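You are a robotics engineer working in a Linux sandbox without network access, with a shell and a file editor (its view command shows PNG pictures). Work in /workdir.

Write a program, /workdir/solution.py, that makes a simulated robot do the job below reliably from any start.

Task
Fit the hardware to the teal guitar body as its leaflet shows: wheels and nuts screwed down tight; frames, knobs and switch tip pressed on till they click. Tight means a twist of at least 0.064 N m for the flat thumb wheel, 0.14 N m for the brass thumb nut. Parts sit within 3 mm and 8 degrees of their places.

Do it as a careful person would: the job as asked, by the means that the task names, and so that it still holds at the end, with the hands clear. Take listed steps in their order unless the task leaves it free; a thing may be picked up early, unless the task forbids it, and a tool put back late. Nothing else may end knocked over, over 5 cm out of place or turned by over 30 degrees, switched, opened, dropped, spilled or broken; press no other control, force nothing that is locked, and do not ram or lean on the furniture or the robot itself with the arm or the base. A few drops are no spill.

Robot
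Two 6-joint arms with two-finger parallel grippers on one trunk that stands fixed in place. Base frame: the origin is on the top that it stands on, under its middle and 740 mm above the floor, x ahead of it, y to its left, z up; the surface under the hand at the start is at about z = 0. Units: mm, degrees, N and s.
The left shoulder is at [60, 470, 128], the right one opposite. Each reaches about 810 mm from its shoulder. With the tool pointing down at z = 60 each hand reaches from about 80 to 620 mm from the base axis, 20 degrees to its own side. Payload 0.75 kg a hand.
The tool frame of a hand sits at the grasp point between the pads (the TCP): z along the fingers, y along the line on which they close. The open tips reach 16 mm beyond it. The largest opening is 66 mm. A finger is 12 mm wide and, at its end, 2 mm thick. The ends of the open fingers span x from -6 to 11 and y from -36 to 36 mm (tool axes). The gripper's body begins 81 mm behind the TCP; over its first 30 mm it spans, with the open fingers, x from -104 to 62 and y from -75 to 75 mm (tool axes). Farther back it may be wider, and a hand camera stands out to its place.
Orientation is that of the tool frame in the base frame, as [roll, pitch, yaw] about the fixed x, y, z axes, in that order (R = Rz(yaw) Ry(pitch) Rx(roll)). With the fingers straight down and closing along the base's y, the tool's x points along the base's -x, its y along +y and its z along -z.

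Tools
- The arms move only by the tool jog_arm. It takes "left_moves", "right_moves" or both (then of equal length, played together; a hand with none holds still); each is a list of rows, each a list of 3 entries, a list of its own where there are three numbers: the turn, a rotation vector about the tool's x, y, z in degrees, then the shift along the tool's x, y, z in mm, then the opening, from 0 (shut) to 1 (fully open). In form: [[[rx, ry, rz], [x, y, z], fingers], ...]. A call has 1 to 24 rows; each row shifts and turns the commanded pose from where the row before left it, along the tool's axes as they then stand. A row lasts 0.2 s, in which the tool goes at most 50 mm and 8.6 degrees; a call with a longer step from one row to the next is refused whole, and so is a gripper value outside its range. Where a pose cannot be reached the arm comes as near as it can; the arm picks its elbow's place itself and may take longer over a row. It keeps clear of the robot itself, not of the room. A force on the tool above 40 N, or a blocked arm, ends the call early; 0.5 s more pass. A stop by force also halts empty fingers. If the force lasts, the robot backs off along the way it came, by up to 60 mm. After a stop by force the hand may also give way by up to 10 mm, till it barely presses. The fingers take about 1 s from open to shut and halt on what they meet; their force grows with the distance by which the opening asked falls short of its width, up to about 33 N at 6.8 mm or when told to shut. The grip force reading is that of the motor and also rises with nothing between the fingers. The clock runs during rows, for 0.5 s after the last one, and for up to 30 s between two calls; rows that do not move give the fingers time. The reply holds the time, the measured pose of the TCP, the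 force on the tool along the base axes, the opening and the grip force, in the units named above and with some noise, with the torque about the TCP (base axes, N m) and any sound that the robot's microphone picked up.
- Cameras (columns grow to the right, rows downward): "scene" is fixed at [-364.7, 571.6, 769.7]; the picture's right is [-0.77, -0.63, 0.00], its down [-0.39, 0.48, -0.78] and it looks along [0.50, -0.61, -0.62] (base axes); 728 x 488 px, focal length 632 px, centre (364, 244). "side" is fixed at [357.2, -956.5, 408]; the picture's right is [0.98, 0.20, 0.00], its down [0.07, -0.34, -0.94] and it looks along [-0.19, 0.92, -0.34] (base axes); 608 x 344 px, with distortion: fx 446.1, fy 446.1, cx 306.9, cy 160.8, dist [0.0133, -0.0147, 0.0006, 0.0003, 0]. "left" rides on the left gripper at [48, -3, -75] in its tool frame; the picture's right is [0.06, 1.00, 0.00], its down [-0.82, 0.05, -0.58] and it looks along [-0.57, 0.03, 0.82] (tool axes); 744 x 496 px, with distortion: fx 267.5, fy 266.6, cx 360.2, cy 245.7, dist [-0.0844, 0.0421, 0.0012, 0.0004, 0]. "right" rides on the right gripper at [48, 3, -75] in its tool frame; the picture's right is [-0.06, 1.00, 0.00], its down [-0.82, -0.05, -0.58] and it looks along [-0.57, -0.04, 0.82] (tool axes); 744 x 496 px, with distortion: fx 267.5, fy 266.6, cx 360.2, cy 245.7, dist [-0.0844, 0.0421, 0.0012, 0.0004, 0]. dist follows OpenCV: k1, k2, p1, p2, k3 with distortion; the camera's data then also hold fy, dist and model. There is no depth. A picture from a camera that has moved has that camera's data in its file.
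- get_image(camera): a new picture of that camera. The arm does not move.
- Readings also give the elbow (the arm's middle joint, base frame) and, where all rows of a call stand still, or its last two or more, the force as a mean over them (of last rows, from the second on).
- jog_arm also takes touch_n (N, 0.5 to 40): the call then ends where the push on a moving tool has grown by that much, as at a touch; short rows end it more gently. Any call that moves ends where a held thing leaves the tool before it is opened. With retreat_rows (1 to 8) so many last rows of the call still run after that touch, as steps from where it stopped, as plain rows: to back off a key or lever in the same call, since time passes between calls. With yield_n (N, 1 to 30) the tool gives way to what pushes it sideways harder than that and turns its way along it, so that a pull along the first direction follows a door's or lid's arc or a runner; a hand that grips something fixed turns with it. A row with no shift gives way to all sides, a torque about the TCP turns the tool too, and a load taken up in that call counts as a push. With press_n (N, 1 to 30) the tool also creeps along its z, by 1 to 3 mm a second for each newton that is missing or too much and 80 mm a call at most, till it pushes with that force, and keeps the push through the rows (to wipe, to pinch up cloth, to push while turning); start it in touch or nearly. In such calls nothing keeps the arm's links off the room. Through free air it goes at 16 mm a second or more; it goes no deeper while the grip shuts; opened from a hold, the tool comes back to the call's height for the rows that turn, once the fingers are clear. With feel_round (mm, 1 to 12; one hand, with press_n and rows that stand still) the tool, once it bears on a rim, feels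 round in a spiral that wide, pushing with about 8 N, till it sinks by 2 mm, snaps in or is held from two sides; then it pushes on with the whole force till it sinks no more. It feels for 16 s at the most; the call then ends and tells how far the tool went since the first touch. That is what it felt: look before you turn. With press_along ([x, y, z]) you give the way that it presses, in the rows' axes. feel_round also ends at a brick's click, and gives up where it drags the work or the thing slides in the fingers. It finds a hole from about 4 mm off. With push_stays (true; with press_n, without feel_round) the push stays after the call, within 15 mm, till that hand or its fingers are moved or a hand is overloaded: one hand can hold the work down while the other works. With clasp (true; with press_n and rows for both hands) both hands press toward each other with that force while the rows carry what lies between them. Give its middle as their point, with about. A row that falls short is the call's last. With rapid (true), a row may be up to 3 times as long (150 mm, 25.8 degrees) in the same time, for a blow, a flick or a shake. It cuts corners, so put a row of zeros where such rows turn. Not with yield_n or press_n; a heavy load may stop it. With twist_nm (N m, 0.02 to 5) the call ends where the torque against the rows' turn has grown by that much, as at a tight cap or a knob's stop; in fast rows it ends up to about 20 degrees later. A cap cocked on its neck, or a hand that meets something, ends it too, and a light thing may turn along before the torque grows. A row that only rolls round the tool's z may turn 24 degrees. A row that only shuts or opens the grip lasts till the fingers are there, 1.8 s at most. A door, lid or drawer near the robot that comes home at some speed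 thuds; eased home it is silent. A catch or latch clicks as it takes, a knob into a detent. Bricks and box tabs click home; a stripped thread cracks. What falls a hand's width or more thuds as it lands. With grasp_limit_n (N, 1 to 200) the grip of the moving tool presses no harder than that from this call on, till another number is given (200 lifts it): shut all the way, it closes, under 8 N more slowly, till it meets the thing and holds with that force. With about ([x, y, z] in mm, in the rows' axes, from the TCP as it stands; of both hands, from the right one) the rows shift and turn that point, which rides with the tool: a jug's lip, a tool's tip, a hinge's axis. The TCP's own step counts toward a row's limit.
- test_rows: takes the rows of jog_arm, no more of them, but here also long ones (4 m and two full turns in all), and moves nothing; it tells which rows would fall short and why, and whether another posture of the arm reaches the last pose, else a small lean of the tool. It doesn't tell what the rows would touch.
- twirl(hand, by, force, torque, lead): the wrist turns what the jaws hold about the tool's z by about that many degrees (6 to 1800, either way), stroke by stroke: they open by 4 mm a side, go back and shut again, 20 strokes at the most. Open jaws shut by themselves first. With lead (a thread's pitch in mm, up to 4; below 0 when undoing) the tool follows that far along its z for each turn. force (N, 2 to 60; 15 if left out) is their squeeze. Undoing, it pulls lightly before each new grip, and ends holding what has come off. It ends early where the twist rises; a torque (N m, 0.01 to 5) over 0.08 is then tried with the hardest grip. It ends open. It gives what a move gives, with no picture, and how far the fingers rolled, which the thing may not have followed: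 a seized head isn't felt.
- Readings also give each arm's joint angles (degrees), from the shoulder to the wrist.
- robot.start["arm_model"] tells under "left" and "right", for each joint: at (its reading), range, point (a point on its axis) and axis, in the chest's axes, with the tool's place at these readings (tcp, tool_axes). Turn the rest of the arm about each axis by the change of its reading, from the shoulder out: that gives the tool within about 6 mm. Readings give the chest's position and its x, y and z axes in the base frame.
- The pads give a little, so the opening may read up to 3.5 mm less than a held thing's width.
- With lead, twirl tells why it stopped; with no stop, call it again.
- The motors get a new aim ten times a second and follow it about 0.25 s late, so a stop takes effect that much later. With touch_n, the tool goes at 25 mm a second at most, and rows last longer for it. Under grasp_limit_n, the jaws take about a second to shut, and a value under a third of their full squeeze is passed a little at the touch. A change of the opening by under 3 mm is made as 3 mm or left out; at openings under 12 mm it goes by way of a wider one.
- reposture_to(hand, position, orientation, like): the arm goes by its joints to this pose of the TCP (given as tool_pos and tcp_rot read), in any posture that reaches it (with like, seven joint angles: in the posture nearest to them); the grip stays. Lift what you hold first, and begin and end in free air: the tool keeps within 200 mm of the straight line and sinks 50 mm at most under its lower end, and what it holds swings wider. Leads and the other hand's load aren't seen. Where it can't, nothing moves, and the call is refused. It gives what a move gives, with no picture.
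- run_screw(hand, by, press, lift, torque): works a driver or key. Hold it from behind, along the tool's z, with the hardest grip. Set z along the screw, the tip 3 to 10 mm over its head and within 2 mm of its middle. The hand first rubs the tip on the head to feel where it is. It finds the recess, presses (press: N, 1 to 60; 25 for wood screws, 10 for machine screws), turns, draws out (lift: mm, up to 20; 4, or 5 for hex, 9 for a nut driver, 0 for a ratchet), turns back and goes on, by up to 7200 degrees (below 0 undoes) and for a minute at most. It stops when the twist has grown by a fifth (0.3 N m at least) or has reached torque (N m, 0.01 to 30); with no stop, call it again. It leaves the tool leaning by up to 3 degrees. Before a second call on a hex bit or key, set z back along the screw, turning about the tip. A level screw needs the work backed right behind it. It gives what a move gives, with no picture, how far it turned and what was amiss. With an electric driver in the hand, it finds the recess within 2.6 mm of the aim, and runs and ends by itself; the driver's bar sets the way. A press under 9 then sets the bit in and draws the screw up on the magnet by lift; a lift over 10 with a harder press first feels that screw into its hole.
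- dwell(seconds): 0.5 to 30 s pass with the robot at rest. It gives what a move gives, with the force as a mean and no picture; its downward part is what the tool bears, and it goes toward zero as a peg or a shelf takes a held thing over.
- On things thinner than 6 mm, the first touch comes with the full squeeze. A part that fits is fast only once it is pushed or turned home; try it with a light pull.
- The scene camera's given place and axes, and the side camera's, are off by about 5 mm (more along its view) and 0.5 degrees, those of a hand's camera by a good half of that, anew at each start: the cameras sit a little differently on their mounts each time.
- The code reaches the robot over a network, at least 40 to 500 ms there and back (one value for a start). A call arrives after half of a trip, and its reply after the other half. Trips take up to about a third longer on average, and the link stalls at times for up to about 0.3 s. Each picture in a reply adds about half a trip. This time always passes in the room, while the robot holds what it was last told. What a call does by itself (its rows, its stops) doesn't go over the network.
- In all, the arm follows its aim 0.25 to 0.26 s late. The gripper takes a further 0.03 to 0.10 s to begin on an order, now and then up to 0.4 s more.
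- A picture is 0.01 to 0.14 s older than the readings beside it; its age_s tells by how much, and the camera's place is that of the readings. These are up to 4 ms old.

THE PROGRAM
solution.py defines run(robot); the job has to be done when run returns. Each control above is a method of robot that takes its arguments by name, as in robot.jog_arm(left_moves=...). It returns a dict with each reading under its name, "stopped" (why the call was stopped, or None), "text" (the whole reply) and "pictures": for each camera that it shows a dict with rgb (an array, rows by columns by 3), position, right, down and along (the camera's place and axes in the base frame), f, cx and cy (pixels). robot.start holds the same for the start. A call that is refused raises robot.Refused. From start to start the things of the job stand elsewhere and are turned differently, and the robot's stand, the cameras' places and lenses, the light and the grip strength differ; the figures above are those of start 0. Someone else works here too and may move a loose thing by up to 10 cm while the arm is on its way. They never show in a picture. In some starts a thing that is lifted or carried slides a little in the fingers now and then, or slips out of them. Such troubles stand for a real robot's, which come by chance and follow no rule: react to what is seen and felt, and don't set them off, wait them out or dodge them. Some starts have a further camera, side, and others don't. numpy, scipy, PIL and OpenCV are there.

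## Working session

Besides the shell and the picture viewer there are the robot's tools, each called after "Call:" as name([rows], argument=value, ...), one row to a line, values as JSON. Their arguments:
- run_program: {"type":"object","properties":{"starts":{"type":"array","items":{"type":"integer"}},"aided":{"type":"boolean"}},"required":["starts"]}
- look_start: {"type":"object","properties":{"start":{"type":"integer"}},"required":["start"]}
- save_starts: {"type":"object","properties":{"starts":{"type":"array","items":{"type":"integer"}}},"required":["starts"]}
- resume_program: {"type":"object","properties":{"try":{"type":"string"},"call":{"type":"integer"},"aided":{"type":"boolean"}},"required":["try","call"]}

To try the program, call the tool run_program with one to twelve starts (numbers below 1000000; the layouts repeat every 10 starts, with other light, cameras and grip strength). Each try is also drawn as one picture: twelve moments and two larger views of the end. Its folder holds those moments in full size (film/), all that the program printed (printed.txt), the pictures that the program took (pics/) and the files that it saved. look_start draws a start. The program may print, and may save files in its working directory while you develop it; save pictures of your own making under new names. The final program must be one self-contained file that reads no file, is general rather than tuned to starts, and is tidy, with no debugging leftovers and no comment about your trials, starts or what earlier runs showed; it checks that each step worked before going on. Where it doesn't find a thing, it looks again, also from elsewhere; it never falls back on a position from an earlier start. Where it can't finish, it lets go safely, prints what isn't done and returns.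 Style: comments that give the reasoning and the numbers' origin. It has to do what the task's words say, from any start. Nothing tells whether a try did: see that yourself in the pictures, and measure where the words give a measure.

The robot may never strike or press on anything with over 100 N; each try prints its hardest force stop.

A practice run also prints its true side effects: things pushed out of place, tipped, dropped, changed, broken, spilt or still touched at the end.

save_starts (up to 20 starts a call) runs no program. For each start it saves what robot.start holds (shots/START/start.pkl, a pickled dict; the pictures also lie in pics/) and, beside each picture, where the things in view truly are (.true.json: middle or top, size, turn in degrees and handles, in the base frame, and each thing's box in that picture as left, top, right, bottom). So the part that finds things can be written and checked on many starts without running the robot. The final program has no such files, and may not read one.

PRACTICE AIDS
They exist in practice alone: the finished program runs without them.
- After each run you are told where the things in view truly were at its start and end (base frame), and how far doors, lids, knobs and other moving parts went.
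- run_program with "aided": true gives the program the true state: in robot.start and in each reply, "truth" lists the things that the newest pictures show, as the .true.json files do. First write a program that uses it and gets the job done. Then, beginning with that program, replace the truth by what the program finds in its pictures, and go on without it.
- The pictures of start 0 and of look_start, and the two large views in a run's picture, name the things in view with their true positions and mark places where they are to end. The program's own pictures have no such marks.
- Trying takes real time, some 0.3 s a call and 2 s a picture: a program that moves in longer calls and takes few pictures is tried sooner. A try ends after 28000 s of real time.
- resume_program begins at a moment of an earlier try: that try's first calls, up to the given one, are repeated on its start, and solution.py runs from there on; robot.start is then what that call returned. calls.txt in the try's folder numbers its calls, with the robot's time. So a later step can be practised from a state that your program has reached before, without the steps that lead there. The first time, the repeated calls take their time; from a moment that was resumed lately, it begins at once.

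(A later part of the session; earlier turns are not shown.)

View /workdir/runs/032_start142/film.png

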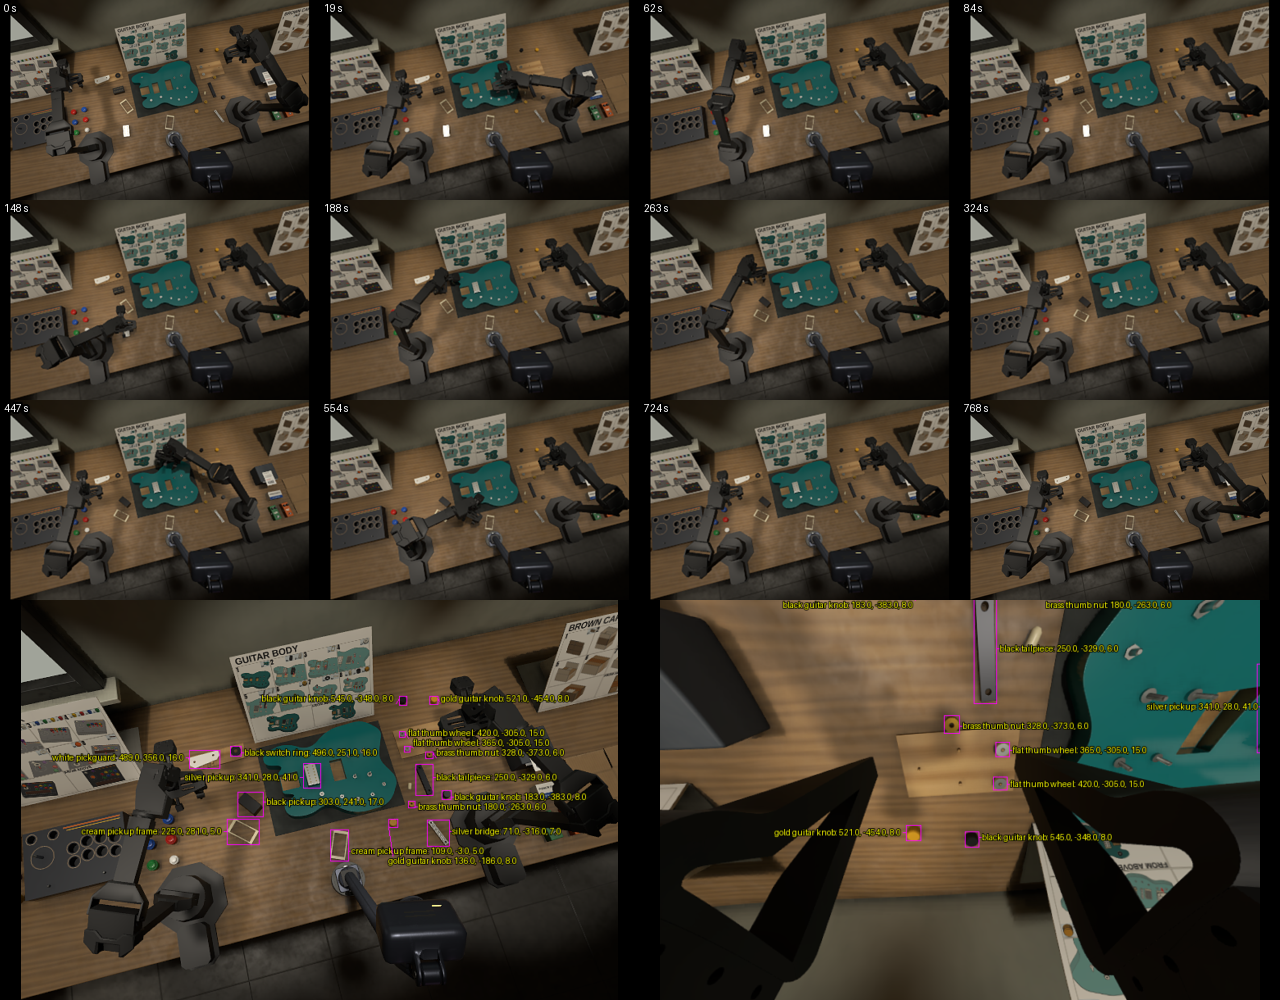

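```bash
cd /workdir && ls src dev tmp | head -150 && wc -l src/*
```

```text
dev:
all.py
cam.py
common.py
drop.py
e1.py
e2.py
eng.py
harness.py
kin.py
x1.py
x2.py
x3.py
x4.py
x5.py
x6.py
x7.py
x8.py
x9.py

src:
1_base.py
2_shapes.py
3_models.py
4_vision.py
5_arm.py
6_plan.py
7_find.py
8_job.py

tmp:
a.png
an1.py
an2.py
arm1.py
b.png
ba0.pkl
ba0.py
ba1.pkl
ba1.py
bench_017_start0.pkl
bench_018_start11.pkl
bench_018_start13.pkl
bench_018_start15.pkl
bench_018_start17.pkl
bench_018_start19.pkl
bench_018_start2.pkl
bench_018_start4.pkl
bench_018_start6.pkl
bench_018_start8.pkl
cand_017_start0.txt
cand_018_start11.txt
cand_018_start13.txt
cand_018_start15.txt
cand_018_start17.txt
cand_018_start19.txt
cand_018_start2.txt
cand_018_start4.txt
cand_018_start6.txt
cand_018_start8.txt
d1.py
d2.py
d3.py
d4.py
d5.py
d6.py
d7.py
d8.py
e1.py
e2.py
e3.py
e4.py
e60.py
e61.py
e62.py
e63.py
fing.py
fing2.py
found.pkl
fs.pkl
fv.pkl
gb.py
ins.sh
ld.py
maps.py
mem.txt
mont.py
mosaic.py
n.sh
r.sh
raw.py
reg.py
reg2.py
s.sh
scenes0.png
scenes1.png
scenes2.png
sel
show.py
st.py
sub.py
t1.py
t10.py
t11.pkl
t11.py
t12.py
t13.py
t14.py
t15.py
t16.py
t17.py
t18.py
t19.py
t2.py
t20.py
t21.py
t22.pkl
t22.py
t22_a.pkl
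t23.py
t24.py
t25.py
t26.py
t27.py
t28.py
t29.py
t3.py
t30.py
t31.py
t32.py
t33.py
t4.py
t40.py
t41.py
t42.py
t43.py
t5.py
t50.py
t51.py
t52.py
t53.py
t54.py
t55.py
t56.py
t57.py
t58.py
t59.py
t5o.py
t6.py
t60.py
    80 src/1_base.py
   157 src/2_shapes.py
   156 src/3_models.py
   285 src/4_vision.py
   360 src/5_arm.py
   340 src/6_plan.py
   444 src/7_find.py
   598 src/8_job.py
  2420 total
```

```bash
cd /workdir && cat src/8_job*
```

```text
# ---------------------------------------------------------------- the job

# Body points, camera yaws and distances for the survey; each arm looks at its own half.
SURVEY_VIEWS = {
    "right": [((0, -40), 45, 260), ((0, -70), 100, 200), ((-70, -60), 0, 190), ((30, -60), 60, 165),
              ((-80, -90), 130, 165)],
    "left": [((0, 110), -45, 260), ((0, 90), -100, 200), ((-60, 110), 0, 190), ((50, 120), -60, 165),
             ((-60, 100), -130, 165)]}
ASTRAY = 5.0          # a hand that is this far to the side of its aim has slid off the post
STROKE = 160 * DEG    # the last joint turns this far each way, 20 degrees short of its stops
# The twist reading holds 0.09 to 0.14 N m of friction; beyond that, these leave more than is asked.
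TIGHT = {THUMB_WHEEL: 0.25, THUMB_NUT: 0.31}

# These look the same upside down.  One that has had a fall and then will not go on is taken to be so.
TWO_FACED = (THUMB_WHEEL, THUMB_NUT, BLACK_KNOB, GOLD_KNOB)


def level(T):
    return standing(*T[:2, 3], BODY_HEIGHT, heading(T))


def over_seat(step, height):
    """The pose, in the body's axes, of a step's part with its underside at this height."""
    return standing(*step.at, height, step.yaw)


class Job:
    def __init__(self, robot):
        self.robot, self.bench = robot, None
        self.sounds = []
        self.arms = [Arm(robot, side, self.sounds) for side in ("right", "left")]
        self.arm = self.arms[0]   # the one at work
        self.body = None          # the body's pose in its last picture
        # The kind of part that it holds, that part's pose in the tool's axes and its width between the jaws.
        self.held = self.grip = self.span = None
        self.taken_at = None      # where that part was when the jaws shut on it
        self.offers = 0           # how often the part has been brought to its place in this grip
        self.placed = False       # whether the present step's part is on its post or in its cavity
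        self.thread = None        # the angle that a part which has caught its thread has yet to turn
        self.lost = None          # the point at which a part went missing, till it is looked for

    # -------- getting about and looking

    def go(self, arm, T):
        """Travel with one arm, after the other has made way."""
        terrain = self.bench.terrain()
        if arm is not self.arm:
            travel(self.arm, terrain, parking(self.arm))
        self.arm = arm
        load = apply(self.grip, corner_points(self.held.shape)) if self.held else np.zeros((0, 3))
        travel(arm, terrain, T, load)

    def view(self, arm, point, distance, yaw=0.0, pitch=0.0):
        """A list with a picture of the point, which is empty if the arm cannot get to see it."""
        if not self.held:
            arm.opening = FULL_OPENING
        try:
            if arm is not self.arm:
                self.go(self.arm, parking(self.arm))
            self.go(arm, viewpoint(arm, self.bench.terrain(), np.array(point, float), distance, yaw, pitch))
        except NoWay:
            return []
        return [arm.look()]

    def survey(self):
        """Find the cameras' mounts, the body, the joints' offsets and the leaflet."""
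        for arm in self.arms:
            self.arm, arm.offsets = arm, np.zeros(6)
            first = find_mount(arm.snap(), arm.told_mount, arm.width)
            arm.follow([parking(arm)])
            second = find_mount(arm.snap(), arm.told_mount, arm.width)
            arm.mount, support = max(first, second, key=lambda found: found[1])
            note(arm.side, 'mount', round(first[1], 2), round(second[1], 2), fv(inv(first[0]) @ second[0]))   #D
            if support < 0.4:
                raise Trouble(f"the {arm.side} hand's camera does not show its fingers")
        scene = Picture(self.robot.get_image(camera="scene")["pictures"]["scene"])
        survey = Survey(self.arms, search_body(scene))
        self.bench = Bench(self.arms, survey.body)
        card_views = []
        for arm in self.arms:
            sights = 0
            for at, yaw, distance in SURVEY_VIEWS[arm.side] * 2:
                for picture in self.view(arm, apply(survey.body, (*at, 0)), distance, yaw * DEG):
                    found = spot_body_roughly(picture, survey.body if sights else search_body(picture))
                    if found.support > 0.7:
                        survey.add(arm, picture, found)
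                        self.bench.body, sights = level(survey.body), sights + 1
                    else: note('survey', arm.side, fv(inv(survey.body) @ found.pose), round(found.support, 2))   #D
                if sights == len(SURVEY_VIEWS[arm.side]):
                    break
            if sights < 2:
                raise Trouble(f"the {arm.side} hand's camera does not find the guitar")
            side, behind = np.sign(arm.shoulder[1]), survey.body[0, 3] + 240
            card_views += self.view(arm, (behind, 90 * side, 90), 330, -20 * DEG * side, -35 * DEG)
        for picture in card_views:
            picture.arm.locate(picture)
        self.bench.find_card(card_views)
        note('body', fmt(self.bench.body), 'card', fmt(self.bench.card), [arm.offsets / DEG for arm in self.arms])   #D

    def find_body(self):
        """Look for the body anew, from high over where it was."""
        for yaw in np.array([45, 100, 0]) * DEG * -np.sign(self.arm.shoulder[1]):
            for picture in self.view(self.arm, self.bench.body[:3, 3], 280, yaw):
                start = search_body(picture)
                found = spot_body_roughly(picture, start, self.bench.fitted(start))
                note('find body', fmt(found.pose), round(found.support, 2))   #D
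                if found.support > 0.6:
                    self.bench.body = level(found.pose)
                    return

    def scan(self, yaw=0.0, distance=240):
        """Pictures of the bench on both sides of the guitar, and between it and the trunk."""
        pictures = []
        for arm in sorted(self.arms, key=lambda arm: arm is not self.arm):
            side = np.sign(arm.shoulder[1])
            row = [(x, 305 * side - 25) for x in range(610, 0, -65)]
            for at in row + [(70, 170 * side), (140, 130 * side), (110, 50 * side)]:
                pictures += self.view(arm, (*at, 0), distance, -yaw * side, 15 * DEG)
        return pictures

    def look_around(self, point, radius=50):
        """Pictures from all round a point, with the nearer arm."""
        arm = min(self.arms, key=lambda arm: norm(arm.shoulder - point))
        ring = np.array([(1, 0), (0, 1), (-1, 0), (0, -1), (0, 0)]) * radius + point[:2]
        return [picture for i, at in enumerate(ring)
                for picture in self.view(arm, (*at, 0), 215, (i % 3 - 1) * 30 * DEG, 10 * DEG)]

    def seek(self, kind):
        """Find the missing parts of a kind: first where one was lost, then all over."""
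        bench, point = self.bench, self.lost
        searches = [lambda: self.look_around(bench.body[:3, 3], 90) + self.scan(),
                    lambda: self.scan(50 * DEG, 200)]
        if point is not None:
            searches[:0] = [lambda: self.look_around(point), lambda: self.look_around(point, 120)]
            bench.fallen[kind] = max(point[2], bench.fallen.get(kind, 0))
        for search_there in searches:
            pictures = search_there()
            for picture in pictures: keep(picture, 'seek', side=picture.arm.side)   #D
            bench.find_parts(pictures, last_resort=search_there is searches[-1])
            self.lost = None
            note('seek', kind.name, [fmt(part.pose) for part in bench.spare(kind)], truth_of(kind))   #D
            if not bench.missing(kind):
                break
        if not bench.spare(kind):
            raise Stuck("it is nowhere to be seen")

    # -------- taking up and putting down

    def forget(self, part):
        """Have a part looked for anew, where it last was."""
        self.bench.loose.remove(part)
        self.lost = middle(part.kind, part.pose)

    def plan(self, step):
        """The spare part that is easiest to bring to a step's place, and its next transfer."""
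        options = [(plan(self.arms, self.bench, part, step), part) for part in self.bench.spare(step.kind)]
        way, part = min(options, key=lambda option: option[0].cost)
        if not np.isfinite(way.cost):
            way = plan_shove(self.arms, self.bench, part)
        if way is None:
            self.bench.doubted.append(part)
            self.forget(part)
            raise Stuck("it lies where no hand can take it")
        note('plan', part.kind.name, way.arm.side, round(way.cost, 1), fmt(part.pose), 'tool', fmt(way.pick @ DOWN), way.purpose, way.purpose != 'fit' and fmt(way.goal) or '')   #D
        return part, way

    def fetch(self, step):
        """Get a part into a hand that can fit it, with new grips on the way if need be."""
        for _ in range(10):
            if self.lost is not None or not self.bench.spare(step.kind):
                self.seek(step.kind)
            part, way = self.plan(step)
            if not self.grasp(part, way):
                continue
            if way.purpose == "shove":
                self.shove(way)
                continue
            self.arm.move(shift(z=30) @ self.arm.tool, 8)
            self.check_grip()
            if way.purpose == "fit":
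                return
            self.put_down([way.goal])
        raise Trouble("it could not be got into a hand")

    def grasp(self, part, way):
        """Shut the fingers on a part; False if a close look calls for a new plan."""
        arm, kind, bench = way.arm, part.kind, self.bench
        part.pose, hold = way.start, inv(way.start) @ way.pick
        arm.opening = way.opening
        self.go(arm, shift(z=PICK_RISE) @ way.pick)
        floors = bench.floors(part)
        # The scan's pictures place a part to 10 mm, this hand's first one to 1 mm.
        for reach in (14, 3):
            picture = arm.look()
            found = spot(picture, kind, part.pose, reach, floors)
            note('spot', fv(inv(part.pose) @ found.pose), 'z %.1f' % underside(kind, found.pose), round(found.support / kind.clarity, 2), found.count, truth_of(kind, found.pose))   #D
            crop(picture, [(kind.shape, found.pose)], middle(kind, found.pose), 'spot', P=found.pose)   #D
            # A long part that has been moved lengthwise still half matches, and so does one in deep
            # shadow; the latter is found at the same spot again.  A circle matches a third at most.
            circle = kind.spins == ROUND and flat(found.pose)
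            if found.support < (0.52 if circle or bench.doubts(kind, part.pose) else 0.75) * kind.clarity:
                bench.doubted.append(part)
                bench.missed.append(way.pick)
                self.forget(part)
                return False
            turned, part.pose = norm(to_vector(inv(part.pose) @ found.pose)[3:]), found.pose
            if turned > 12 * DEG or not (arm.reaches(part.pose @ hold) and arm.allows(part.pose @ hold)):
                return False
            if reach > 3:
                arm.move(shift(z=22) @ part.pose @ hold)
        # From here on the fingers may move it, so after any trouble it has to be looked for.
        self.forget(part)
        bench.missed.append(part.pose @ hold)
        arm.ease(part.pose @ hold)
        note('at grip', arm.miss(part.pose @ hold))   #D
        self.shut(kind, part.pose, way.span, way.opening if way.purpose == "shove" else way.span + 3)
        note('shut', arm.width, arm.miss(part.pose @ hold))   #D
        bench.missed.pop()
        self.lost, self.offers = None, 0
        return True

    def shut(self, kind, T, span, widest):
        self.arm.set_fingers(0)
        self.held, self.grip, self.span = kind, squared(kind, inv(self.arm.tool) @ T), span
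        self.taken_at = self.arm.tool @ self.grip
        self.check_grip()
        if self.arm.width > widest:
            self.let_go()
            raise Trouble("the fingers have caught something else")

    def holding(self):
        """The pads give by up to 3.5 mm; jaws that are closer than that hold nothing."""
        return self.arm.width > max(self.span - 5, self.span / 2)

    def check_grip(self):
        if not self.holding():
            raise Trouble("it is not between the fingers")

    def shove(self, way):
        """Draw a pinched part across the bench, just clear of it, and let it go there."""
        arm, start = self.arm, self.arm.tool
        end = shift(*way.goal[:3, 3] - way.start[:3, 3]) @ start
        up, over = shift(z=4) @ start, shift(z=4) @ end
        try:
            arm.follow([up] + arm.line(over, 8, up) + [end], touching=True)
            note('shoved', arm.miss(end), arm.force, arm.width)   #D
        finally:   # a pinch is no grip to go on with
            self.lost = apply(arm.tool, PAD)
            self.let_go()

    def see_held(self, pictures):
        """Add a picture to those of the held part, and fit its pose between the fingers in all."""
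        self.check_grip()
        pictures.append(self.arm.look())
        found = spot_in_hand(pictures, self.held, self.grip)
        note('in hand', fv(shift(*-PAD) @ found.pose @ inv(self.grip) @ shift(*PAD)), round(found.support, 2), found.count, 'w', self.arm.width)   #D
        if norm(middle(self.held, found.pose) - middle(self.held, self.grip)) > 2:   # it has slid
            self.grip = found.pose
        return found

    def suiting(self, goals, rise):
        """Of these poses for the held part and all their spins, the one that suits its grip best."""
        kind, terrain = self.held, self.bench.terrain()
        goals = np.concatenate([spun(kind, goal) for goal in goals])
        cost, _ = effort(self.arm, terrain, kind, goals @ inv(self.grip), kind.width + SHUT_GAP, rise)
        return goals[cost.argmin()] if np.isfinite(cost.min()) else None

    def put_down(self, spots=()):
        """Put the held part on the bench, at one of these spots if the grip allows."""
        arm, kind = self.arm, self.held
        self.grip = self.see_held([]).pose
        goal = self.suiting(spots, PICK_RISE) if spots else None
        if goal is None:
            free = free_spots(self.bench.terrain(), kind)
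            goal = self.suiting(free, PICK_RISE)
        if goal is None:
            # It has turned too far in the fingers to be laid flat, so it is set on its lowest corner.
            hanging = pose((DOWN @ self.grip)[:3, :3])
            hanging = shift(z=-underside(kind, hanging)) @ hanging
            goal = self.suiting([shift(*T[:2, 3]) @ hanging for T in free], PICK_RISE)
        if goal is None:
            raise Trouble("there is no place to put it down")
        self.go(arm, shift(z=30) @ goal @ inv(self.grip))
        self.grip = self.see_held([]).pose
        for height in (20, 13, 6):
            arm.move(shift(z=height) @ goal @ inv(self.grip))
        arm.lower(goal @ inv(self.grip), 12)
< truncated lines 290-306 >
....eye(4)), hiding, reach)
        note('  body', fv(inv(body @ seat) @ found.pose @ seat), round(found.support, 2), found.count)   #D
        if found.support < 0.5:
            crop(picture, [(BODY, found.pose)], found.pose[:3, 3], 'nobody') if 0 else keep(picture, 'nobody', B=body)   #D
            self.find_body()
            raise Trouble("the guitar is not where it was")
        self.body, self.bench.body = found.pose, level(found.pose)
        if step.kind is not CREAM_FRAME or self.placed:
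            return self.body @ seat
        # A frame has to go over its pickup, which has a millimetre of play in its cavity.
        pickup = self.body @ seat @ shift(z=-CAVITY_DEPTH)
        found = fit([picture], PICKUP, pickup, (0.7, 0.7, 0.1, 0.003, 0.003, 0.02), hiding, (3, 2, 1.5))
        note('  pickup', fv(inv(pickup) @ found.pose), round(found.support, 2))   #D
        return found.pose @ shift(z=CAVITY_DEPTH)

    def align(self, step):
        """Bring the held part over its place; returns its pose when seated.

        Part and place are measured in one picture, so the arm's own errors drop out.
        """
        arm, above = self.arm, step.entry - step.seat
        self.offers += 1
        goal = self.suiting([self.bench.seat(step)], above + HOVERS[0])
        if self.offers > 3 and step.kind in TWO_FACED and step.kind in self.bench.fallen:
            self.grip = self.grip @ shift(z=step.kind.height) @ turn(0, np.pi)
        if goal is None or self.offers > 3:
            self.put_down()
            raise Trouble("the grip does not suit the place")
        self.body, seat = self.bench.body, inv(self.bench.body) @ goal
        self.go(arm, shift(z=above + HOVERS[0]) @ goal @ inv(self.grip))
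        pictures = []
        for height in HOVERS:
            found = self.see_held(pictures)
            picture, hiding = pictures[-1], [(step.kind.shape, pictures[-1].tool @ found.pose)]
            goal = self.see_place(picture, step, seat, hiding, 12 if height == HOVERS[0] else 0)
            if height in (HOVERS[0], HOVERS[-1]): crop(picture, hiding + [(BODY, self.body)] + self.bench.fitted(self.body), middle(step.kind, hiding[0][1]), 'align', P=hiding[0][1], B=self.body, G=self.grip)   #D
            # A part on a thread has to turn about the hand's own axis.
            askew = step.finish == "screw" and lean(DOWN @ found.pose) > 5 * DEG
            if found.support < 0.6 * step.kind.clarity or askew or not arm.reaches(goal @ inv(found.pose)):
                self.put_down()
                raise Trouble("it has turned in the fingers")
            if height > HOVERS[-1]:
                arm.move(shift(z=above + HOVERS[len(pictures)]) @ goal @ inv(found.pose))
        self.grip = found.pose
        return goal

    def insert(self, step, goal):
        """Lower the held part onto its post or into its cavity, till it rests."""
        arm, depth = self.arm, step.entry - step.rest
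        entry = shift(z=step.entry - step.seat) @ goal @ inv(self.grip)
        deepest = depth + (3 if step.finish == "press" else 5)
        self.sounds.clear()
        arm.ease(shift(z=3) @ entry, heights=(0,), tolerance=(0.9, 0.9, 2.5))
        note('hover', arm.miss(entry))   #D
        sunk = arm.lower(entry, deepest)
        # A part's height between the fingers is known to 3 mm, which is all that a nut sinks.
        needed = depth - 3.5
        if step.kind is PICKGUARD:
            needed = depth - 2      # on one pin alone it gets half way
        elif step.finish == "press" or step.kind is SWITCH_RING:
            needed = 0.4 * depth    # well on its way; the fingertips may meet the body before the ring does
        if sunk < min(needed, 3.5) or (sunk < 1.5 and self.offers > 1):
            needed += min(sunk, 0)
            arm.feel()
            note('felt', arm.miss(entry), arm.force)   #D
            if norm(arm.miss(entry)[:2]) < ASTRAY:
                sunk = arm.lower(shift(*arm.miss(entry)[:2]) @ entry, deepest)
        note('lowered', arm.miss(entry), 'of %.1f' % depth, truth_of(step.kind, goal))   #D
        self.check_grip()
        beside = norm(arm.miss(entry)[:2]) > ASTRAY or (sunk > deepest and step.finish != "press")
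        if sunk < needed or beside:
            raise Trouble("it did not go onto its place")
        self.placed = True

    def regrip(self, step):
        """Take hold of a part on its post from straight above; on a thread, turned back for a stroke."""
        arm, kind = self.arm, step.kind
        height = step.rest if self.thread is None else step.seat + max(self.thread, 0) / (2 * np.pi)
        seat = over_seat(step, height)
        hold = shift(z=kind.grip) @ DOWN @ shift(*-PAD)
        # Any wider, the fingers would sweep the frame beside a wheel.
        opening = kind.width + (8 if kind is THUMB_WHEEL else 13)
        if self.held:
            arm.relax()
            arm.set_fingers(opening)
            self.held = None
            arm.roll(-STROKE - arm.q[5], self.grip[0, 3])
        else:
            self.body, hold = self.bench.body, turn(2, ACROSS) @ hold
            tools, roll = spun(kind, self.body @ seat) @ hold, -STROKE * (step.finish == "screw")
            costs = {arm: strain(arm, tools, 25) + np.abs(arm.angles(tools)[:, 5] - roll)
                     for arm in self.arms}
            arm = min(costs, key=lambda arm: costs[arm].min())
            arm.opening = opening
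            self.go(arm, shift(z=25) @ tools[costs[arm].argmin()])
        place = self.see_place(arm.look(), step, seat, [(kind.shape, self.body @ seat)], 6)
        spin = heading(inv(place) @ arm.tool @ inv(hold))
        place = place @ turn(2, spin if kind.spins == ROUND else spin - wrap(spin, np.pi))
        # From the pads' edge, 3 mm off their middle, the fingers walk off the part under load.
        off = apply(inv(place @ hold) @ arm.tool, PAD) - PAD
        note('regrip', off, truth_of(kind, place))   #D
        if np.any(np.abs(off) > (2, 2.5, 2)):
            arm.follow([shift(z=z) @ place @ hold for z in (12, 24, 24, 20) if z > -off[2] - 5])
            arm.ease(place @ hold)
            note('  again', apply(inv(place @ hold) @ arm.tool, PAD) - PAD)   #D
        self.shut(kind, place, kind.width, kind.width + 3)

    def clicked(self):
        """A catch snaps as it takes and pops as it lets go."""
        sounds = re.findall("snap|click|pop", " ".join(self.sounds))
        return bool(sounds) and sounds[-1] != "pop"

    def press(self, step):
        """Push harder and harder till the part clicks; if it does not, once more in a new grip."""
        for last_try in (False, True):
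            if not self.held:
                self.regrip(step)
            arm, start = self.arm, self.arm.tool
            # From about 28 N on, a part only slides in the fingers.
            for force in range(12, 29, 4):
                if self.clicked() or arm.force[2] > 28:
                    break
                arm.push(shift(z=arm.miss(start)[2]) @ start, force)
                note('push', force, arm.miss(start), arm.force, arm.width, self.sounds)   #D
                if not self.clicked() and norm(arm.miss(start)[:2]) > ASTRAY:
                    self.placed = False
                    raise Trouble("it has slid off its place")
            if last_try and not self.clicked():
                self.placed = False
                break
            self.let_go()
            if self.clicked():
                return
        raise Trouble("it did not click")

    def stroke(self, step, angle, **options):
        """Turn the part by up to this angle, with a new grip if need be; False if the twist stops it."""
        # Fingers that slip walk off the part; those that hold stay within 4 mm.
        if (not self.held or STROKE - self.arm.q[5] < min(angle, 70 * DEG)
                or norm((self.arm.tool @ self.grip - self.taken_at)[:2, 3]) > 4.5):
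            self.regrip(step)
        arm, before = self.arm, self.arm.q[5]
        free = arm.roll(min(angle, STROKE - before), self.grip[0, 3], **options)
        self.thread -= arm.q[5] - before
        self.check_grip()
        return free

    def catch_thread(self, step):
        """Give the part its first turn before letting go of it, and try it with a light pull."""
        if not self.held:
            self.regrip(step)
        arm, before = self.arm, self.arm.q[5]
        arm.roll(STROKE - before, self.grip[0, 3], twist_nm=0.1)
        if arm.tug():
            self.placed = False
            raise Trouble("it has not caught its thread")
        self.thread = (step.rest - step.seat) * 2 * np.pi - (arm.q[5] - before)

    def screw(self, step):
        """Turn a part down its thread, which has a pitch of 1 mm, and tighten it."""
        if self.thread is None:
            self.catch_thread(step)
        # Fast strokes overshoot, so they end 30 degrees before the seat; the twist stop is a guard.
        for _ in range(12):
            if self.thread < 35 * DEG:
                break
            free = self.stroke(step, self.thread - 30 * DEG, twist_nm=0.1)
            note('stroke left %.0f tw %.2f w %.1f' % (self.thread / DEG, self.arm.twist, self.arm.width), self.arm.force, truth_of(step.kind, self.arm.tool))   #D
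            if not free and self.thread < np.pi:
                break
        twists, doubted = [0, 0], False
        for _ in range(150):
            self.stroke(step, 3 * DEG)
            twists.append(self.arm.twist)
            # A single reading is noisy by 0.05 N m.
            if max(twists[-1] - 0.05, np.mean(twists[-3:])) > TIGHT[step.kind]:
                note('tight %.0f' % (self.thread / DEG), np.array(twists[-12:]), self.arm.width, 'x %.1f' % self.grip[0, 3], truth_of(step.kind, self.arm.tool))   #D
                self.let_go()
                # Long before the seat, the twist may come from a finger that has caught on something.
                if self.thread < 200 * DEG or doubted:
                    return
                twists, doubted = [0, 0], True
        note('not tight', np.array(twists))   #D
        self.placed = not self.arm.tug()
        raise Trouble("it does not get tight")

    def examine(self, step):
        """Whether a step's part lies at its place, as seen from up to four sides.

        If not, it is put among the loose parts where it is seen, or else counted as lost.
        """
        kind, seat, seen = step.kind, over_seat(step, step.seat), []
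        for yaw in (None, 70, -70, 0):
            self.body = self.bench.body
            point = middle(kind, self.body @ seat)
            for picture in [self.arm.look()] if yaw is None else self.view(self.arm, point, 150, yaw * DEG):
                place = self.see_place(picture, step, seat, [(kind.shape, self.body @ seat)], 6)
                found = spot_seated(picture, step, place, self.bench.fitted(self.body))
                off = inv(place) @ found.pose
                note('inspect', fv(off), round(found.support / kind.clarity, 2), found.count, truth_of(kind, place))   #D
                crop(picture, [(kind.shape, found.pose)], middle(kind, found.pose), 'done', P=found.pose, B=self.body)   #D
                if found.support > 0.7 * kind.clarity:
                    # A single picture gives the height to 2.5 mm and the tilt to 3 degrees.
                    rims = corner_points(kind.shape)
                    rises = apply(off, rims)[:, 2] - rims[:, 2] - (step.rest - step.seat)
                    if (norm(off[:2, 3]) < 3 and off[2, 3] > -4 and rises.mean() < 2.5 and rises.max() < 5
                            and lean(off) < 6 * DEG):
                        self.lost = None
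                        return True
                    seen.append(found)
        if seen:
            self.bench.loose.append(Part(kind, max(seen, key=lambda found: found.support).pose))
        self.lost = None if seen else point
        return False

    def mount(self, step):
        """Carry out a step, or go on with it from where trouble cut it short."""
        note('=====', STEPS.index(step), step.kind.name, self.held and 'held' or '', self.placed and 'placed' or '')   #D
        if not self.placed and self.lost is not None:
            # A part that left the hand right over its place may have fallen into it.
            self.placed = norm(self.lost[:2] - self.bench.seat(step)[:2, 3]) < 25 and self.examine(step)
        if not self.placed:
            self.thread = None
            if not self.held:
                self.fetch(step)
            self.insert(step, self.align(step))
        if step.finish == "press":
            self.press(step)
        elif step.finish == "screw":
            self.screw(step)
        else:
            if self.held:
                self.let_go()
            self.placed = self.examine(step)
            if not self.placed:
                raise Trouble("it does not sit in its place")
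        self.bench.done.append(step)
        self.placed, self.thread, self.lost = False, None, None

    def back_off(self):
        """After trouble, get the hand clear: with its part, if it has one that is not yet in place."""
        arm = self.arm
        arm.relax()
        if self.held and not self.holding():
            self.placed, self.lost = False, apply(arm.tool, PAD)
        if self.held and (self.placed or not self.holding()):
            self.let_go()
        elif arm.reaches(shift(z=30) @ arm.tool):
            arm.move(shift(z=30) @ arm.tool, 8)

    def persist(self, action, attempts):
        """Do something, again and again if it meets with trouble."""
        used = 0
        while True:
            try:
                if used:
                    self.back_off()
                return action()
            except Trouble as trouble:
                note('TROUBLE', trouble)   #D
                used += trouble.weight
                if used >= attempts:
                    raise

    def withdraw(self):
        """End with empty hands, clear of the work."""
        if self.held:
            self.back_off()
        if self.held:
            self.put_down()
        if self.bench:
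            self.go(self.arm, parking(self.arm))

    def run(self):
        steps = list(STEPS)
        try:
            self.persist(self.survey, 3)
            self.persist(lambda: self.bench.find_parts(self.scan()), 3)
            note('missing', [kind.name for kind in KINDS if self.bench.missing(kind)])   #D
            while steps:
                self.persist(lambda: self.mount(steps[0]), 14)
                steps.pop(0)
        except Exception as trouble:   # whatever it is, the hand has to let go and get clear
            print(f"Stopped at the {steps[0].kind.name}: {trouble}.")
            print("Not fitted:", ", ".join(step.kind.name for step in steps))
        try:
            self.persist(self.withdraw, 3)
        except Exception as trouble:
            print(f"The hand is not clear: {trouble}.")


def run(robot):
    Job(robot).run()
```

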